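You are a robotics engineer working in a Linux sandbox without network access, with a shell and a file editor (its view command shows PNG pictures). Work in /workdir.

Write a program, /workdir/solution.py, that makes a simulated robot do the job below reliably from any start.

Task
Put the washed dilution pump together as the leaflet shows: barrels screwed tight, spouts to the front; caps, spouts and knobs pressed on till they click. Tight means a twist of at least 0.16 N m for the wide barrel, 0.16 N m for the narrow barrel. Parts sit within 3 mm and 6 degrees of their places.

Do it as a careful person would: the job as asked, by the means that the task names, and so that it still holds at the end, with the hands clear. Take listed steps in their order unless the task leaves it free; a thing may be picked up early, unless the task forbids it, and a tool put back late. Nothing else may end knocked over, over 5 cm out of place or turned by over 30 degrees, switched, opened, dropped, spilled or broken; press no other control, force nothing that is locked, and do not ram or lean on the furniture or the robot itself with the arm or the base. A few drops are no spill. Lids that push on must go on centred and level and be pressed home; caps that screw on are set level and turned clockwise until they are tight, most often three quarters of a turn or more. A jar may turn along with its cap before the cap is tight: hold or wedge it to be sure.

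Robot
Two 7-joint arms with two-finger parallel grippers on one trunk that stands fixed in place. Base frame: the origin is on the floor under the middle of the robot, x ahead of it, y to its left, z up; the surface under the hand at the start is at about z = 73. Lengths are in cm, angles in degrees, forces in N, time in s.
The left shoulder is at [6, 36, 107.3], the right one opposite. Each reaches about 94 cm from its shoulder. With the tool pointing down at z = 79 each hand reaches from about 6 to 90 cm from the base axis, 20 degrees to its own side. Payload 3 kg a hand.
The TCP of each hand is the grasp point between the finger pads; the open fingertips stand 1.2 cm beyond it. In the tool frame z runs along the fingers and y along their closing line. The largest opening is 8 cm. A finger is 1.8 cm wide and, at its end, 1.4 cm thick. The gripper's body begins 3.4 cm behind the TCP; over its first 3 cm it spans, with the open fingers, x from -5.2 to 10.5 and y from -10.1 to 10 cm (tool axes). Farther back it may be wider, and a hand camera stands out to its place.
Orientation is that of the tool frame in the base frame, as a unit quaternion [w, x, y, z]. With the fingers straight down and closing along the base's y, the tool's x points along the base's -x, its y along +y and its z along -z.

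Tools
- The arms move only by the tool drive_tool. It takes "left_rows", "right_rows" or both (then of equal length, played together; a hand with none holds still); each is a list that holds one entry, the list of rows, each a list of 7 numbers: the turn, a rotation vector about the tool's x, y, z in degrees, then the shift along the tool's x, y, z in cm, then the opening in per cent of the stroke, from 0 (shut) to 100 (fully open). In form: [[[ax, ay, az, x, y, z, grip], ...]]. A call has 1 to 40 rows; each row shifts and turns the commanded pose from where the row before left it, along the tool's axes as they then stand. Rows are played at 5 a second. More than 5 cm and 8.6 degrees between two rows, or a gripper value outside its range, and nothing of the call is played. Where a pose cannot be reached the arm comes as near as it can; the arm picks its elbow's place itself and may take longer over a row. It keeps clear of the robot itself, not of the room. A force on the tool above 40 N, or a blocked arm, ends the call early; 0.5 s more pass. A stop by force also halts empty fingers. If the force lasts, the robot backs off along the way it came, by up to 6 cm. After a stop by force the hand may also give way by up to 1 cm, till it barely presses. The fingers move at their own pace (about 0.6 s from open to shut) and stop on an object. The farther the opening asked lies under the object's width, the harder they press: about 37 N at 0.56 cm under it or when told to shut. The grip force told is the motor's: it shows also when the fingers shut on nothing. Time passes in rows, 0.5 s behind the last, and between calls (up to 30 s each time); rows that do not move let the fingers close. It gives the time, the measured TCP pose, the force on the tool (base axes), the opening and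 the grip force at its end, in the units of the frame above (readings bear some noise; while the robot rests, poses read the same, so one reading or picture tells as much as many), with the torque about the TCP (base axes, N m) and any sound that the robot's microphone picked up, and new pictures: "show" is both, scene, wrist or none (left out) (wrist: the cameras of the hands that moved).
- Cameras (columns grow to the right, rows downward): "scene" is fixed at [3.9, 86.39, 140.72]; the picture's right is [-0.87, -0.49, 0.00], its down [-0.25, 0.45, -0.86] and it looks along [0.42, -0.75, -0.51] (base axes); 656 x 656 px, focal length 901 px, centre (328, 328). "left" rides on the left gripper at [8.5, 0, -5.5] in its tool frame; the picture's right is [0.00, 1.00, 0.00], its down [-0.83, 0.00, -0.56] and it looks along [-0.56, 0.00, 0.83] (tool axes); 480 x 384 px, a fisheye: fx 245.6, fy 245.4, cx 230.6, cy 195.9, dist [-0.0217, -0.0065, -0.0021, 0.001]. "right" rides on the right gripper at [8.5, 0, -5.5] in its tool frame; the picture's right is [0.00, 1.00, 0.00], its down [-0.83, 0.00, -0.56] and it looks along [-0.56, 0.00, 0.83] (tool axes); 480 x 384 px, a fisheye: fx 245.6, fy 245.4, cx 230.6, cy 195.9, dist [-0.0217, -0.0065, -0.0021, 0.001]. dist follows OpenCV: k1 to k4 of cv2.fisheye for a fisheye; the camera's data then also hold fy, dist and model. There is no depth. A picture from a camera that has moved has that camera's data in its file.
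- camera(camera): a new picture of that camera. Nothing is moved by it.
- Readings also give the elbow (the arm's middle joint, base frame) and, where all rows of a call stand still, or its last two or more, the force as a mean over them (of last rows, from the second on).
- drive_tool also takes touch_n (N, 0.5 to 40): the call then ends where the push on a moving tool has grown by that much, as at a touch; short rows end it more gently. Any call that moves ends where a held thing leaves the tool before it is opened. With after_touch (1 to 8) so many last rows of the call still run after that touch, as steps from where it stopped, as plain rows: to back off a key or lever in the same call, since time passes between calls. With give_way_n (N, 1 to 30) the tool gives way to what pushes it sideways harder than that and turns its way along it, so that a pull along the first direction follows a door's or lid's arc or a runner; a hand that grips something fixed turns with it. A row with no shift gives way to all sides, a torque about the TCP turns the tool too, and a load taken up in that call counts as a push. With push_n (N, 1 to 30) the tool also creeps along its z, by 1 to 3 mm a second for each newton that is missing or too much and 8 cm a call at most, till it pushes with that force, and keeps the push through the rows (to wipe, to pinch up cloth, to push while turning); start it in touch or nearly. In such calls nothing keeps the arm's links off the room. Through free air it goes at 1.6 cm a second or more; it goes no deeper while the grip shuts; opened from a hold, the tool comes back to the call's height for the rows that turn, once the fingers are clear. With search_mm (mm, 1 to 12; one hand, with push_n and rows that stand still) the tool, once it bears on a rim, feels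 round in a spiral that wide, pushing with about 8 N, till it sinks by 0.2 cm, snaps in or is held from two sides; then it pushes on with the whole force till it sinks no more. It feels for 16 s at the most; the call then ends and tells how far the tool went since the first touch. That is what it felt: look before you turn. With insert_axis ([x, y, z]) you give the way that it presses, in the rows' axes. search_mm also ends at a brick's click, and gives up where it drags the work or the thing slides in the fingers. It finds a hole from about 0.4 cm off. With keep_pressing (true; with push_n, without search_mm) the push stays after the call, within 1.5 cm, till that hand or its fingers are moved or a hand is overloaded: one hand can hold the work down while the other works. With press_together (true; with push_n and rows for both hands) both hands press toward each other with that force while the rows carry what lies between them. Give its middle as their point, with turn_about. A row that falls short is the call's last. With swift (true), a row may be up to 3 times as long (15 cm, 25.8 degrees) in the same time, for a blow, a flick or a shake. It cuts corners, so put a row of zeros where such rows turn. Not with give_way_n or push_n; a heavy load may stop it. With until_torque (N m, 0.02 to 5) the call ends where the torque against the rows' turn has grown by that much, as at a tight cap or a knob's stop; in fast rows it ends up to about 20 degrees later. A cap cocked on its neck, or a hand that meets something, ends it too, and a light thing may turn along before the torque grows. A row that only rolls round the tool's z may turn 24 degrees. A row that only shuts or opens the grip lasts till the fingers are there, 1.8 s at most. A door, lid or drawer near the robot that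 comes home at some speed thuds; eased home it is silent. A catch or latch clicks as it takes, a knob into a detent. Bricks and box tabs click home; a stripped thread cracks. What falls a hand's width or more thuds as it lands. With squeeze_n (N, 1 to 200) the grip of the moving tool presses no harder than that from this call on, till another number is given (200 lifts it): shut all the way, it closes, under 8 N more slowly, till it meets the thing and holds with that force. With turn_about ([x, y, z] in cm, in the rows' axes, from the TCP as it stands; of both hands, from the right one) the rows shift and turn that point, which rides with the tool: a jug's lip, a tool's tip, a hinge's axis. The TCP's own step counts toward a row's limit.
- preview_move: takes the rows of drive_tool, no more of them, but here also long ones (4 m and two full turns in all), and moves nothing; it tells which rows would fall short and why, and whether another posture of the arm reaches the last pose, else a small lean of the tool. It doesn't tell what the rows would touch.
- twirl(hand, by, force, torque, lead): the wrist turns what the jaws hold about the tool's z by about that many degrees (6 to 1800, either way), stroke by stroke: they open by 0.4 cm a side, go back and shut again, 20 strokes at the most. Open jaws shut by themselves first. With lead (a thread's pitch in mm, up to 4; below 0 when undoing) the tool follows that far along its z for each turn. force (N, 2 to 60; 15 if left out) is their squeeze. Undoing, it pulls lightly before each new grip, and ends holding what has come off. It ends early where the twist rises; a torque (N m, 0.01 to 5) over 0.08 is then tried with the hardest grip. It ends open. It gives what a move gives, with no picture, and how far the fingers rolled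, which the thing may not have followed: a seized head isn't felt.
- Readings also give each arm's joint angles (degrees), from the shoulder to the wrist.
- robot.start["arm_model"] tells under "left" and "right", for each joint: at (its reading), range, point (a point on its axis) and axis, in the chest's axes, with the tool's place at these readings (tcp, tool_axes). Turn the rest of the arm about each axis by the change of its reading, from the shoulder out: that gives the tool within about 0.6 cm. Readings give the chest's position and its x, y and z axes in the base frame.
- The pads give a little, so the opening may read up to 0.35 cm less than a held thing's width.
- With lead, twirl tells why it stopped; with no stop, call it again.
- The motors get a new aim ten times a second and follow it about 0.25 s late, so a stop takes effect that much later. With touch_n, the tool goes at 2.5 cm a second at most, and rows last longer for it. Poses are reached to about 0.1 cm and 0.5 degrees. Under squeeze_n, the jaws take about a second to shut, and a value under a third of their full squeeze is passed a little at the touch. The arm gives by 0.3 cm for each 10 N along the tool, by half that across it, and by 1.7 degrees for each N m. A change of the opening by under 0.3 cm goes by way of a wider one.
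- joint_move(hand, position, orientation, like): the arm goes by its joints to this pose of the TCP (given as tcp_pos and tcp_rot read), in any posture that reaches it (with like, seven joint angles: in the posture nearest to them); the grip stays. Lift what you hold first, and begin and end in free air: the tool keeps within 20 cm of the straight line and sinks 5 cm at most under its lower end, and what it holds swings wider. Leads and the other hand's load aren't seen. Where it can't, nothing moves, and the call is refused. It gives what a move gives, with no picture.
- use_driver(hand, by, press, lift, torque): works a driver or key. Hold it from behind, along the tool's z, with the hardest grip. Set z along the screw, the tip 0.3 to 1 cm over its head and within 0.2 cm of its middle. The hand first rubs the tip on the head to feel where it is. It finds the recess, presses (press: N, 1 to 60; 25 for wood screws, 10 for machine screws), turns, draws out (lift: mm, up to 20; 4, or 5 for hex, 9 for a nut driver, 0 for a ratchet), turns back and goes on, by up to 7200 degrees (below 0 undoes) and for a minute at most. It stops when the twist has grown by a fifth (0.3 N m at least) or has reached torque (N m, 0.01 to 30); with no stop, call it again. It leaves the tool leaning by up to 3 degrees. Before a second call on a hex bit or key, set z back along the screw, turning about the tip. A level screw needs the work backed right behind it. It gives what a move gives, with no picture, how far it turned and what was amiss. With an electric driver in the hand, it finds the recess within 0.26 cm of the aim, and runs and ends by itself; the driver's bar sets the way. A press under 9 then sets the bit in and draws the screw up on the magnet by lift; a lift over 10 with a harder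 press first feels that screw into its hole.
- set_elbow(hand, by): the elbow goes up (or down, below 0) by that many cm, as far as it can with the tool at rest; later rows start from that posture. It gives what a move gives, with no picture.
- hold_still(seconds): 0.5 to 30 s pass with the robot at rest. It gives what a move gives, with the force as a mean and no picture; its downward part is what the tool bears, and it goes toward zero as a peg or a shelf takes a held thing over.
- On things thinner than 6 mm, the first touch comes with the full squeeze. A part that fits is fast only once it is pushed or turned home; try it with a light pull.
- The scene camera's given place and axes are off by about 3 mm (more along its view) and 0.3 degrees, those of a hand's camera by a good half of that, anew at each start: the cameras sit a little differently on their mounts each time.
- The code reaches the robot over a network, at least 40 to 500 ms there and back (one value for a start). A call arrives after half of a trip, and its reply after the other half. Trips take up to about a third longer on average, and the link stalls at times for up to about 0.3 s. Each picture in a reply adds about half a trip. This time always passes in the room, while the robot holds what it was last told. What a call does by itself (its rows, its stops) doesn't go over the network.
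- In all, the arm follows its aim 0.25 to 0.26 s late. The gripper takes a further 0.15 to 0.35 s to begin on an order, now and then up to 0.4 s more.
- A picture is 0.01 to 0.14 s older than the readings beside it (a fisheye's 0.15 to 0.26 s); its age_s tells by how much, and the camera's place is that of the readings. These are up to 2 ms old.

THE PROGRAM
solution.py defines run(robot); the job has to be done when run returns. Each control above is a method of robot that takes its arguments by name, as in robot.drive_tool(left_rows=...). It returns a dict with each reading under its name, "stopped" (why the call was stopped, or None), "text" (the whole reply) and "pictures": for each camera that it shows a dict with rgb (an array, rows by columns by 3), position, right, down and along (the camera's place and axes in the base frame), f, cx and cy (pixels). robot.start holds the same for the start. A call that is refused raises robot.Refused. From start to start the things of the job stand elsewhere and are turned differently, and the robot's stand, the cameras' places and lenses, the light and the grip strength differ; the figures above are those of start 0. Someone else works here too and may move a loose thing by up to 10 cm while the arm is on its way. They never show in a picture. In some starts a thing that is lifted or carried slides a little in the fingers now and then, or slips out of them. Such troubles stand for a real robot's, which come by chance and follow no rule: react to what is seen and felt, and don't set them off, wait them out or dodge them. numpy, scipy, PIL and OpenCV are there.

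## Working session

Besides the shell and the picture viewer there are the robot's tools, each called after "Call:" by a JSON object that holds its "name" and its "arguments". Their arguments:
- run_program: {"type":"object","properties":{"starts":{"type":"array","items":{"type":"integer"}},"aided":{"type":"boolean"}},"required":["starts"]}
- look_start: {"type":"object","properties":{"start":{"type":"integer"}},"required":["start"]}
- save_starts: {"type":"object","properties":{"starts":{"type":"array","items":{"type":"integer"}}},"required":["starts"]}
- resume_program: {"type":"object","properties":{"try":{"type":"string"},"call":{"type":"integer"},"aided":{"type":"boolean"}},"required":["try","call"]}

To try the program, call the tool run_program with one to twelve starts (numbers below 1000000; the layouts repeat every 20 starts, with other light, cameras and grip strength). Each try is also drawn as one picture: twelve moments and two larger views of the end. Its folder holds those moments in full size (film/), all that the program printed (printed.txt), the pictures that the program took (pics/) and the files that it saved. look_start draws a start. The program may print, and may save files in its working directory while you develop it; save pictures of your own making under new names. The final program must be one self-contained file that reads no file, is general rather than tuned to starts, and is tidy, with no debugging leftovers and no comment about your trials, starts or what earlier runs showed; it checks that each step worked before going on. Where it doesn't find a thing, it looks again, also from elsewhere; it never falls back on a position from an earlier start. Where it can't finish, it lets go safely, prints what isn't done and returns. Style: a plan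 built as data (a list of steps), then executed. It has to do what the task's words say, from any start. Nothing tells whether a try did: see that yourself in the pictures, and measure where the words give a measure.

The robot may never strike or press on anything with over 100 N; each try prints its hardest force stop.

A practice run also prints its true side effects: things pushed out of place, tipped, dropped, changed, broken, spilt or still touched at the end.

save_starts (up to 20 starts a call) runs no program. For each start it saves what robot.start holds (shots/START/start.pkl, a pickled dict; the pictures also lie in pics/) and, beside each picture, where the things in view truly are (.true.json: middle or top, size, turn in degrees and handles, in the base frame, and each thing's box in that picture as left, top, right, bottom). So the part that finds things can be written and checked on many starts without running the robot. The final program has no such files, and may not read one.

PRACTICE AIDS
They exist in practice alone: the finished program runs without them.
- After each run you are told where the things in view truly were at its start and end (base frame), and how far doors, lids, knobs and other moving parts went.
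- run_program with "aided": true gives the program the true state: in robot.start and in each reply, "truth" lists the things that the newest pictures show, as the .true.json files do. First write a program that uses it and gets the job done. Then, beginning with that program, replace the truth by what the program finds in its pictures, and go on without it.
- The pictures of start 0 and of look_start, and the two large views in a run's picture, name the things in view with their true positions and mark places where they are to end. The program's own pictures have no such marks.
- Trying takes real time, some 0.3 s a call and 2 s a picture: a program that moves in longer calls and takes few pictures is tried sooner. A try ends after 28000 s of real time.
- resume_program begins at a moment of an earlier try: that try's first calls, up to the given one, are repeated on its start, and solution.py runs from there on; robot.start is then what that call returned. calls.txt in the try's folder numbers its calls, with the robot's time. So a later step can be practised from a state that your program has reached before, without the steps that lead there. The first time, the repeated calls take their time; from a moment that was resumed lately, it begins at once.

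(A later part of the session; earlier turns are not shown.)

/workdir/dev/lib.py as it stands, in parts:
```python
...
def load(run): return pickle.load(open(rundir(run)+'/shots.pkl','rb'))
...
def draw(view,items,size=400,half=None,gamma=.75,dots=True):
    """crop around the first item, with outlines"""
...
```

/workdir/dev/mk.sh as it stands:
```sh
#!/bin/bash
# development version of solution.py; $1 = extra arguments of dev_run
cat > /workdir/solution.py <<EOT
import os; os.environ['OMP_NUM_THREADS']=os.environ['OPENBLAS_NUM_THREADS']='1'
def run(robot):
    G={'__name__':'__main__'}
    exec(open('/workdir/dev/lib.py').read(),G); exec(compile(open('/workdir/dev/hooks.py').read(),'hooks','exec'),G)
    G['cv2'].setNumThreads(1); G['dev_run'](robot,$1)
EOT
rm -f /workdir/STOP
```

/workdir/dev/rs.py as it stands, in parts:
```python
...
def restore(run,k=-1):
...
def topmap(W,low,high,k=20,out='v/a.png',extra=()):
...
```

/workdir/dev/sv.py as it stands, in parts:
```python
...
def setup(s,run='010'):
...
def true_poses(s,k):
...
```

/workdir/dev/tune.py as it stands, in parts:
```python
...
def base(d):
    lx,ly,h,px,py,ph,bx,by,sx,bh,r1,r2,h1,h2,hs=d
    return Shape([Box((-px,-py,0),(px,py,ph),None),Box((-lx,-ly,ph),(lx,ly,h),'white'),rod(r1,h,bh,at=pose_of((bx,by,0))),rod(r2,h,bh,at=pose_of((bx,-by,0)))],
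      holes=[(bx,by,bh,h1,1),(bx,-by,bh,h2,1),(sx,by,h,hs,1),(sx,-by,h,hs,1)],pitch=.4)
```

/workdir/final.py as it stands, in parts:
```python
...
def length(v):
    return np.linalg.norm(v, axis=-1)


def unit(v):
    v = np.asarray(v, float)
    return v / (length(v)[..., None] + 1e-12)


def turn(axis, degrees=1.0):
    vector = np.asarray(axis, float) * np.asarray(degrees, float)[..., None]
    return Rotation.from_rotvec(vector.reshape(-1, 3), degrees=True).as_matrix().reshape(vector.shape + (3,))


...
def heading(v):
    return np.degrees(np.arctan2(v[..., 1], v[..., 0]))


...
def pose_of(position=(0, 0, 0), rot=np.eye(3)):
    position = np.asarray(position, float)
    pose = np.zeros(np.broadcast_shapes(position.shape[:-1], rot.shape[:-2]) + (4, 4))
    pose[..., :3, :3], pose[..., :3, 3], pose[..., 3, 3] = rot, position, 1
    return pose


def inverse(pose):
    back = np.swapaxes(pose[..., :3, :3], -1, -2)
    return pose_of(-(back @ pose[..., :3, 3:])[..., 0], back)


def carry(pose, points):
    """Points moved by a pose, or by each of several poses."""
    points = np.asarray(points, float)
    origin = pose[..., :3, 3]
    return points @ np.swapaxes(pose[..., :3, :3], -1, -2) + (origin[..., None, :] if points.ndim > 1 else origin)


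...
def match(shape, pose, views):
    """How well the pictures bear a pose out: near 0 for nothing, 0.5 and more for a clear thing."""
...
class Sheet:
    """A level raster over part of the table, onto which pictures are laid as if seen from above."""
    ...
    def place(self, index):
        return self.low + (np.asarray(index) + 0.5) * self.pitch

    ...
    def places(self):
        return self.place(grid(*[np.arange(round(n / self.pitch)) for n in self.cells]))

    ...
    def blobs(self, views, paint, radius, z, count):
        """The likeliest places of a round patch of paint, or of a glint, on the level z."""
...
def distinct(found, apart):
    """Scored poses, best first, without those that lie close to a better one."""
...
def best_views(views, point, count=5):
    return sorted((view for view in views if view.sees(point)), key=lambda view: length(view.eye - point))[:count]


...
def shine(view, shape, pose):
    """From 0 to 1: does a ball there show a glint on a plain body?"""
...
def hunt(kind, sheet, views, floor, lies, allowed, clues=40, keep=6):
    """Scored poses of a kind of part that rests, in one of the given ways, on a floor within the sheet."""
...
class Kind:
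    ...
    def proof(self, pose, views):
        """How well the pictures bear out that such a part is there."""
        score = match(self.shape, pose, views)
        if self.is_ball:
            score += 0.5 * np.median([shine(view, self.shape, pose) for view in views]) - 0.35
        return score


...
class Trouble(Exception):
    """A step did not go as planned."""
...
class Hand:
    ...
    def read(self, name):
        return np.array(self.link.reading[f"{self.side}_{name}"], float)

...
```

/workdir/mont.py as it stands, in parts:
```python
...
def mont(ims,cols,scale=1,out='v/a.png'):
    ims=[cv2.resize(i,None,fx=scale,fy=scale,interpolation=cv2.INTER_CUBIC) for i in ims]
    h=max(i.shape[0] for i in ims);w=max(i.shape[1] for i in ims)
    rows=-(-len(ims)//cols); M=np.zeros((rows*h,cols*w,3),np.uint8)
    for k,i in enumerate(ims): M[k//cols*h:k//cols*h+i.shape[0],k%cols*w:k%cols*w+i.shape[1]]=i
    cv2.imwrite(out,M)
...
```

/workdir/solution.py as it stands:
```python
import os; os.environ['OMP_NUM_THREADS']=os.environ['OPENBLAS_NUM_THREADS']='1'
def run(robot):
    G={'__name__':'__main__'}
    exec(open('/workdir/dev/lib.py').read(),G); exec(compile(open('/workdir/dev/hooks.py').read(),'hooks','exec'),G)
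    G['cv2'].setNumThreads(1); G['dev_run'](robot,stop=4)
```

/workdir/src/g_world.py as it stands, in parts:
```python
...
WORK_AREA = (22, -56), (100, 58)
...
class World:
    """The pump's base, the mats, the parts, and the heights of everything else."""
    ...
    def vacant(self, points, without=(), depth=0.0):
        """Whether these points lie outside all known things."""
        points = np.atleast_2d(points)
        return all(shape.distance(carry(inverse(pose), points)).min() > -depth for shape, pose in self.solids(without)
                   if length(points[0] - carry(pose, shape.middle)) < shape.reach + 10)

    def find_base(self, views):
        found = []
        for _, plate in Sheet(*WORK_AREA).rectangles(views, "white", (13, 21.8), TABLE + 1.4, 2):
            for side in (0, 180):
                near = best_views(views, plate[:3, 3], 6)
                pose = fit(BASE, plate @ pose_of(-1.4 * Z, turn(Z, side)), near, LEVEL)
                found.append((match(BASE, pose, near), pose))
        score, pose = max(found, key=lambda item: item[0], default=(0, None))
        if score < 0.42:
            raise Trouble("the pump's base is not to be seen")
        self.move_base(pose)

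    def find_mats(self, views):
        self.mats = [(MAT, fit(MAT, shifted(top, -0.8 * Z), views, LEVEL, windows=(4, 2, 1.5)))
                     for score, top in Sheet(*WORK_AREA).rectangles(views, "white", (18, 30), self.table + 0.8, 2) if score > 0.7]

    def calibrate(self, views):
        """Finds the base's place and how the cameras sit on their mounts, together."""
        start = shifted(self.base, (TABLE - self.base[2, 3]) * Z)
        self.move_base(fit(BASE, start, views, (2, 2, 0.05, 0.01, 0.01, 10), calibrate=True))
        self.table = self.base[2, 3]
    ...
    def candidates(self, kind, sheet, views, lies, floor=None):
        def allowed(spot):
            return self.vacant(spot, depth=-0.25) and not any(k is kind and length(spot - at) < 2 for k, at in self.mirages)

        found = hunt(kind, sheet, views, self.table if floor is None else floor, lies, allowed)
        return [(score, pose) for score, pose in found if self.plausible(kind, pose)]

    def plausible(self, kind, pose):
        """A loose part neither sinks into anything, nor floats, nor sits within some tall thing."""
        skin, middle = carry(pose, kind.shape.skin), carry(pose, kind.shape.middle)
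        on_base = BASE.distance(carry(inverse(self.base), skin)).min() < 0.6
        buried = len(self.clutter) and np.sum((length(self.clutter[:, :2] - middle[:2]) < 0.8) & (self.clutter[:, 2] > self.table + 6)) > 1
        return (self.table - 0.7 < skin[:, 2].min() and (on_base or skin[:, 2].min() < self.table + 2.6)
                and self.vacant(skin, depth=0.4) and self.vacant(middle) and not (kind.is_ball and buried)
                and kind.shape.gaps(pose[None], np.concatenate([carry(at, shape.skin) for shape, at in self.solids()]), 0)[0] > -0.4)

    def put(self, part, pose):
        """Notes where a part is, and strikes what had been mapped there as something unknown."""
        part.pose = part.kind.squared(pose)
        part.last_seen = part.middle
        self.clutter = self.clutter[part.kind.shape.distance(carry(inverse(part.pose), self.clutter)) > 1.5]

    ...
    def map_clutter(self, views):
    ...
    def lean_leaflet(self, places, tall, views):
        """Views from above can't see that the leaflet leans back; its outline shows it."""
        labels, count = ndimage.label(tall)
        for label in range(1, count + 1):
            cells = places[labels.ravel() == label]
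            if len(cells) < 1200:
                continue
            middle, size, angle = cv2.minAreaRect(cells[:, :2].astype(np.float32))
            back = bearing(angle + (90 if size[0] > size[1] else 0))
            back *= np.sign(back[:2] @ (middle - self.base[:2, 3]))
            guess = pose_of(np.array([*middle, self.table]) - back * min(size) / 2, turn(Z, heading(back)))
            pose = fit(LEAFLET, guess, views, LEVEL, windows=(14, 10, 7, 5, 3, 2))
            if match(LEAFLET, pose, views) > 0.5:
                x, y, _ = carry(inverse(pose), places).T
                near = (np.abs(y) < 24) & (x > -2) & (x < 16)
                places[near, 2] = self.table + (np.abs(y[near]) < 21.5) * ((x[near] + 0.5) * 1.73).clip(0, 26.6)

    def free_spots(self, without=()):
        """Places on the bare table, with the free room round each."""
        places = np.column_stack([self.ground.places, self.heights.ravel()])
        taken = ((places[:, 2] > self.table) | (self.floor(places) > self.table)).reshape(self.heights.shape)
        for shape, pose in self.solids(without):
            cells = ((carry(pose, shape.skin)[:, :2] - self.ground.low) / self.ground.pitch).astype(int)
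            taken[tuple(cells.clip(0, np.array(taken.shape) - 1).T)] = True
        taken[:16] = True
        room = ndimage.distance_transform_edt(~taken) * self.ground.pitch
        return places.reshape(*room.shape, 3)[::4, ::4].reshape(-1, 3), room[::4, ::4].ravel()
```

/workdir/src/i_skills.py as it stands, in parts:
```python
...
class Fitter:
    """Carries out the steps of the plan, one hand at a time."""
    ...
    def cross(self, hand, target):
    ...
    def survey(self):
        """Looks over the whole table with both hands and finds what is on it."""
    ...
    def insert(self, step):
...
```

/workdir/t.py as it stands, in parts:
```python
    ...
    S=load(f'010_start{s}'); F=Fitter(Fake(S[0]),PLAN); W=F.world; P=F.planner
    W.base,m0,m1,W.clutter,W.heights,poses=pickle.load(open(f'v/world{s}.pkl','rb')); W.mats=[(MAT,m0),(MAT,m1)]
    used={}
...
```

View /workdir/v/b.png

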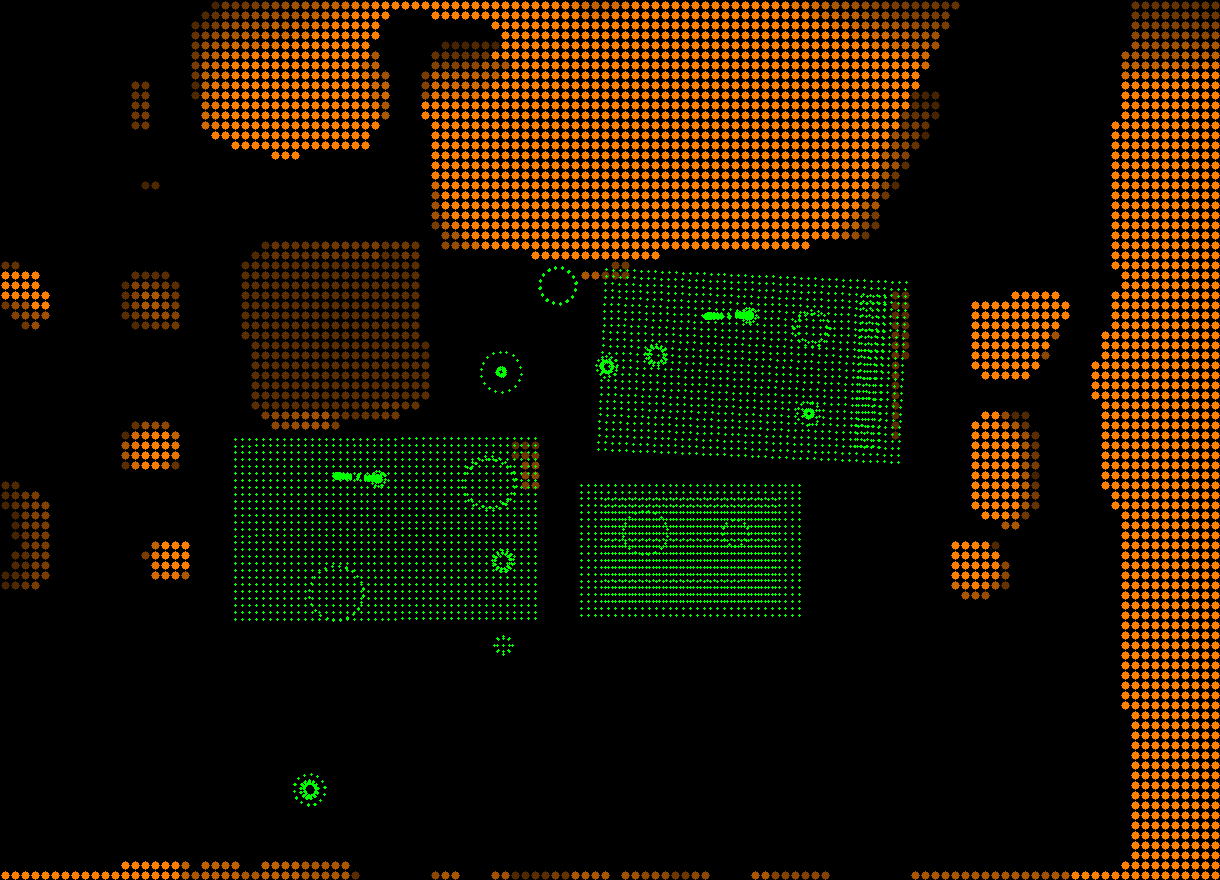

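```bash
cd /workdir && cat > t2.py <<'E'
from dev.rs import *
F,W,P,S,V,states,rec=restore('013')
sets={5:V([(i,h) for i in range(1,7) for h in ('left','right')])}
for s in (0,2,8,18): sets[s]=setup(s)[0]
ims=[]
for s,vs in sets.items():
  for k in (SMALL_BALL,LARGE_BALL):
    T=true_poses(s,k)[0]; mid=carry(T,k.shape.middle)
    sheet=Sheet(*WORK_AREA)
    b=sheet.blobs(vs,'glint',.3,73.4+k.mark[2],150)
    r=[(i,round(sc,2)) for i,(sc,p) in enumerate(b) if length(p-mid[:2])<1]
    near=best_views(vs,mid); Pf=fit(k.shape,T,near,(0.3, 0.3, 0.3, 5, 5, 10), windows=(3, 2, 1.5))
    print(s,k.name,mid,r,'match',[round(match(k.shape,Pf,[v]),2) for v in near],'shine',[round(shine(v,k.shape,Pf),2) for v in near],round(k.proof(Pf,near),2),Pf[:3,3]-T[:3,3])
    if k is SMALL_BALL: ims+=[draw(v,[(k.shape,T)],200,half=16,dots=False) for v in near]
mont(ims,5,1)
E
OMP_NUM_THREADS=1 python3 t2.py | sed 's/np.float[0-9]*//g'
```

```text
5 small ball [ 65.7 -13.6  74.4] [(22, 0.63)] match [(0.15), (0.31), (0.34), (0.26), (0.3)] shine [(0.65), (0.82), (0.85), (1.0), (0.56)] 0.33 [ 0.07  0.01 -0.23]
5 large ball [43.4 11.6 73.9] [(0, 0.87)] match [(0.54), (0.78), (0.67), (0.79), (0.75)] shine [(1.0), (1.0), (1.0), (1.0), (1.0)] 0.86 [0.05 0.03 0.03]
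0 small ball [ 65.4 -14.4  74.4] [(26, 0.67)] match [(0.39), (0.23), (0.26), (0.18), (0.39)] shine [(0.57), (1.0), (0.94), (1.0), (0.78)] 0.41 [ 0.07 -0.02 -0.08]
0 large ball [28.8 16.4 73.9] [(1, 0.79)] match [(0.77), (0.87), (0.81), (0.62)] shine [(1.0), (1.0), (1.0), (1.0)] 0.92 [-0.09 -0.05  0.04]
2 small ball [67.5  9.5 73.6] [(2, 0.83)] match [(0.67), (0.77), (0.53), (0.42), (0.45)] shine [(0.91), (1.0), (0.55), (1.0), (0.64)] 0.67 [ 0.05 -0.03 -0.23]
2 large ball [62.6 17.2 74.7] [(0, 0.81)] match [(0.49), (0.3), (0.42), (0.35), (0.46)] shine [(1.0), (1.0), (0.84), (1.0), (0.81)] 0.55 [-0.02 -0.08 -0.1 ]
8 small ball [68.2  0.5 74.4] [(21, 0.66)] match [(0.57), (0.38), (0.66), (0.44), (0.37)] shine [(1.0), (0.94), (0.68), (0.26), (0.9)] 0.58 [ 0.02  0.   -0.02]
8 large ball [80.6  7.8 73.9] [(5, 0.76)] match [(0.57), (0.44), (0.52), (0.51), (0.49)] shine [(1.0), (1.0), (1.0), (1.0), (1.0)] 0.66 [-0.01  0.06 -0.06]
18 small ball [58.4 -6.3 73.6] [(15, 0.64)] match [(0.34), (0.18), (0.72), (0.26), (0.33)] shine [(0.8), (1.0), (0.75), (1.0), (0.72)] 0.42 [-0.12  0.02 -0.13]
18 large ball [67.5 -5.9 73.9] [(6, 0.73)] match [(0.88), (0.87), (0.64), (0.67), (0.71)] shine [(1.0), (1.0), (1.0), (1.0), (1.0)] 0.9 [ 0.11 -0.   -0.09]
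```

View /workdir/v/a.png

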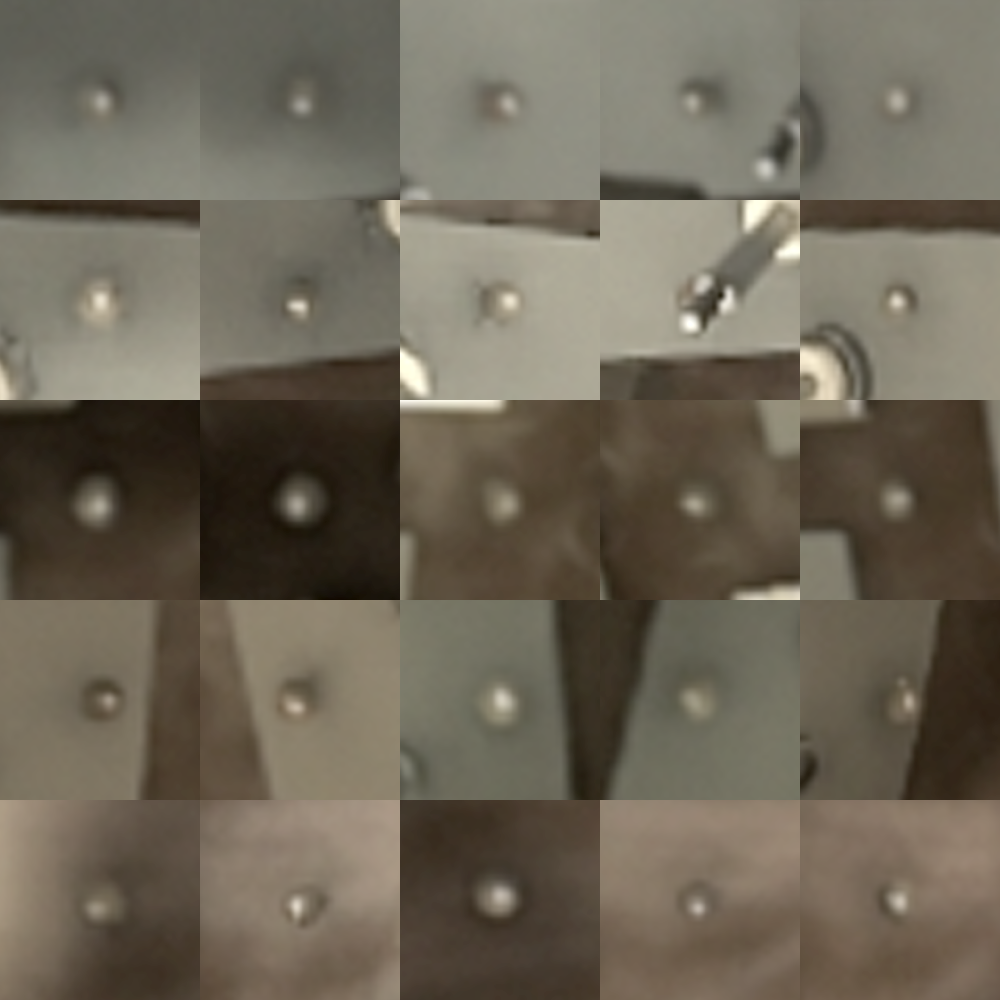

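```bash
cd /workdir && python3 - <<'E'
s=open('src/g_world.py').read()
s=s.replace('''        def allowed(spot):
            return self.vacant(spot, depth=-0.25) and not any(k is kind and length(spot - at) < 2 for k, at in self.mirages)

        found = hunt(kind, sheet, views, self.table if floor is None else floor, lies, allowed)
''','''        def allowed(spot):
            return (self.vacant(spot, depth=-0.25) and not (kind.is_ball and self.buried(spot))
                    and not any(k is kind and length(spot - at) < 2 for k, at in self.mirages))

        found = hunt(kind, sheet, views, self.table if floor is None else floor, lies, allowed, keep=14 if kind.is_ball else 6)
''')
s=s.replace('''    def plausible(self, kind, pose):
        """A loose part neither sinks into anything, nor floats, nor sits within some tall thing."""
''','''    def buried(self, point):
        tall = self.clutter[self.clutter[:, 2] > self.table + 5]
        return np.sum(length(tall[:, :2] - point[:2]) < 0.8) > 1

    def plausible(self, kind, pose):
        """A loose part neither sinks into anything nor floats."""
''')
s=s.replace('''        buried = len(self.clutter) and np.sum((length(self.clutter[:, :2] - middle[:2]) < 0.8) & (self.clutter[:, 2] > self.table + 6)) > 1
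''','').replace(" and self.vacant(middle) and not (kind.is_ball and buried)"," and self.vacant(middle)")
old=s[s.index("        labels, count = ndimage.label(tall)"):s.index("    def free_spots")]
new='''        found = []
        for contour in cv2.findContours(np.uint8(tall), cv2.RETR_EXTERNAL, cv2.CHAIN_APPROX_SIMPLE)[0]:
            for slack in (3, 6, 10):
                corners = np.insert(self.ground.place(cv2.approxPolyDP(contour, slack, True)[:, 0, ::-1]), 2, self.table, 1)
                for a, b in zip(corners, np.roll(corners, 1, 0)):
                    back = np.cross(unit(b - a), Z)
                    back *= np.sign(back @ (a - self.base[:3, 3]))
                    if 25 < length(b - a) < 60:
                        found += [(back @ (self.base[:3, 3] - a), pose_of(middle, turn(Z, heading(back))))
                                  for middle in np.linspace(a + 21 * unit(b - a), b - 21 * unit(b - a), 3)]
        for _, guess in distinct(found, 2)[:8]:
            pose = fit(LEAFLET, guess, views, LEVEL, windows=(14, 10, 7, 5, 3, 2))
            if match(LEAFLET, pose, views) > 0.5:
                x, y, _ = carry(inverse(pose), places).T
                near = (np.abs(y) < 24) & (x > -2) & (x < 16)
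                places[near, 2] = self.table + (np.abs(y[near]) < 21.5) * ((x[near] + 0.5) * 1.73).clip(0, 26.6)
                return

'''
s=s.replace(old,new); open('src/g_world.py','w').write(s)
E
cat > t2.py <<'E'
from dev.rs import *
F,W,P,S,V,states,rec=restore('013')
sets={5:V([(i,h) for i in range(1,7) for h in ('left','right')])}
for s in (0,2,8,18): sets[s]=setup(s)[0]
ims=[]
for s,vs in sets.items():
    W=World([st.kind for st in PLAN]); W.base,m0,m1,_,_,poses=pickle.load(open(f'v/world{s}.pkl','rb')); W.mats=[(MAT,m0),(MAT,m1)]; W.table=W.base[2,3]
    for p,q in zip(W.parts,poses):
        if q is not None and not p.kind.is_ball: W.put(p,q)
    t=time.time(); W.map_clutter(vs); t1=time.time()
    topmap(W,(20,-60),(108,62),5,'v/b.png'); ims.append(cv2.imread('v/b.png'))
    for k in (LARGE_BALL,SMALL_BALL):
        mid=carry(true_poses(s,k)[0],k.shape.middle)
        print(s,k.name,mid,[(round(float(sc),2),np.round(carry(p,k.shape.middle),1).tolist()) for sc,p in W.candidates(k,Sheet(*WORK_AREA),vs,[0*Z])[:5]])
    print(t1-t,time.time()-t1,len(W.clutter))
    pickle.dump((W.base,m0,m1,W.clutter,W.heights,poses),open(f'v/world{s}.pkl','wb'))
mont(ims,3,.9)
E
OMP_NUM_THREADS=1 python3 t2.py | sed 's/np.float[0-9]*//g'
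```

```text
5 large ball [43.4 11.6 73.9] [(0.9, [43.5, 11.6, 74.1]), (-0.0, [63.2, 9.4, 73.8]), (-0.03, [46.9, 37.5, 73.7]), (-0.04, [47.0, 9.4, 73.8]), (-0.04, [68.4, 21.1, 74.7])]
5 small ball [ 65.7 -13.6  74.4] [(0.75, [43.8, 11.6, 74.3]), (0.38, [65.8, -13.9, 74.6]), (0.09, [98.8, 47.9, 74.9]), (0.04, [95.7, 47.8, 75.0]), (-0.0, [79.0, -28.0, 73.8])]
4.115025758743286 1.9271056652069092 9549
0 large ball [28.8 16.4 73.9] [(0.92, [28.7, 16.4, 73.9]), (0.55, [69.0, -5.1, 75.5]), (-0.03, [35.4, 4.7, 74.6]), (-0.04, [35.4, 5.0, 74.7]), (-0.05, [68.3, 21.0, 74.6])]
0 small ball [ 65.4 -14.4  74.4] [(0.74, [28.6, 16.2, 74.4]), (0.38, [65.6, -14.4, 74.4]), (0.02, [79.9, -27.4, 73.7]), (-0.05, [46.6, 37.8, 73.6]), (-0.07, [63.3, 37.8, 73.7])]
3.3499460220336914 1.8746676445007324 8789
2 large ball [62.6 17.2 74.7] [(0.58, [74.4, -9.0, 75.5]), (0.58, [62.7, 17.1, 74.3]), (0.42, [67.8, 9.1, 73.9]), (-0.01, [51.9, 14.3, 73.8]), (-0.04, [69.4, -22.2, 73.8])]
2 small ball [67.5  9.5 73.6] [(0.69, [67.6, 9.3, 73.8]), (0.48, [62.7, 16.9, 74.9]), (0.08, [57.2, 54.3, 73.6]), (0.04, [85.9, -22.4, 73.6]), (0.02, [57.1, 54.3, 73.6])]
3.005275249481201 1.8202369213104248 6523
8 large ball [80.6  7.8 73.9] [(0.67, [49.4, 10.0, 75.5]), (0.66, [80.6, 7.9, 74.1]), (0.49, [68.5, 0.7, 73.8]), (-0.04, [45.8, 36.2, 73.7]), (-0.05, [64.4, -27.0, 73.8])]
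8 small ball [68.2  0.5 74.4] [(0.73, [80.8, 7.7, 74.2]), (0.55, [68.2, 0.6, 74.3]), (0.09, [95.7, 48.1, 75.0]), (-0.01, [80.9, -27.3, 73.7]), (-0.05, [64.1, -27.3, 73.6])]
3.1150753498077393 1.762763261795044 8726
18 large ball [67.5 -5.9 73.9] [(0.9, [67.6, -5.9, 73.8]), (0.46, [73.9, 5.0, 74.4]), (0.42, [73.9, 5.1, 74.4]), (0.1, [84.1, -42.3, 75.2]), (0.01, [66.7, -16.1, 74.5])]
18 small ball [58.4 -6.3 73.6] [(0.72, [67.6, -5.6, 74.0]), (0.38, [58.2, -6.4, 73.5]), (0.26, [73.7, 4.8, 74.9]), (0.06, [36.4, -43.2, 74.5]), (-0.04, [54.3, 32.3, 73.5])]
4.02156138420105 2.455204486846924 8828
```

View /workdir/v/a.png

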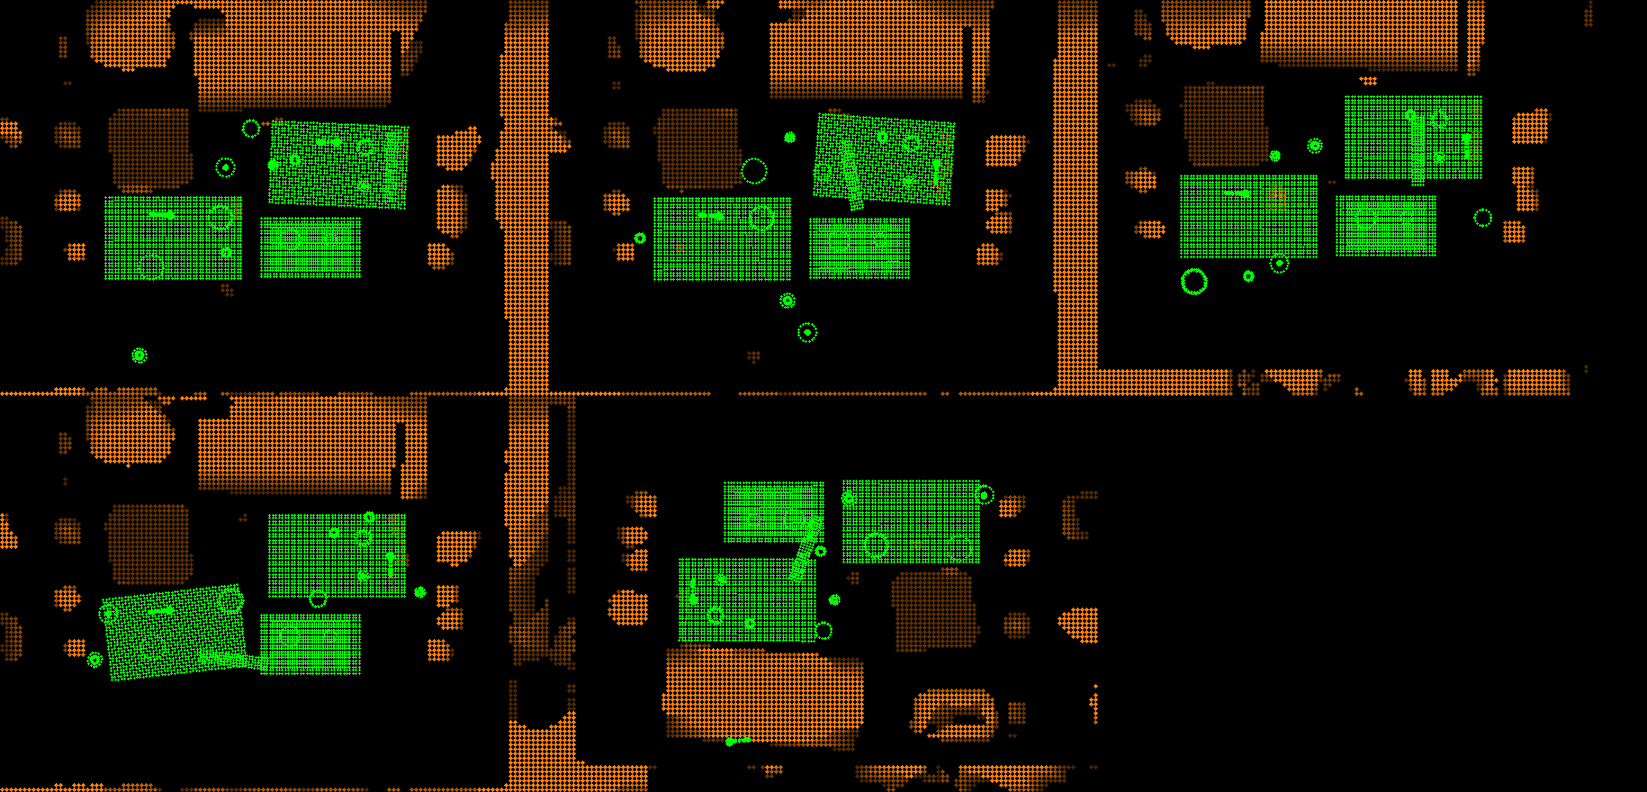

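```bash
cd /workdir && cat >> dev/hooks.py <<'E'

def survey_only(spy):
    def stop(self,views): raise Trouble('pictures only')
    World.find_base=stop
    try: Fitter(spy,PLAN).survey()
    except Trouble: pass
E
dev/mk.sh "go=G['survey_only']"
```

```text
(no output)
```

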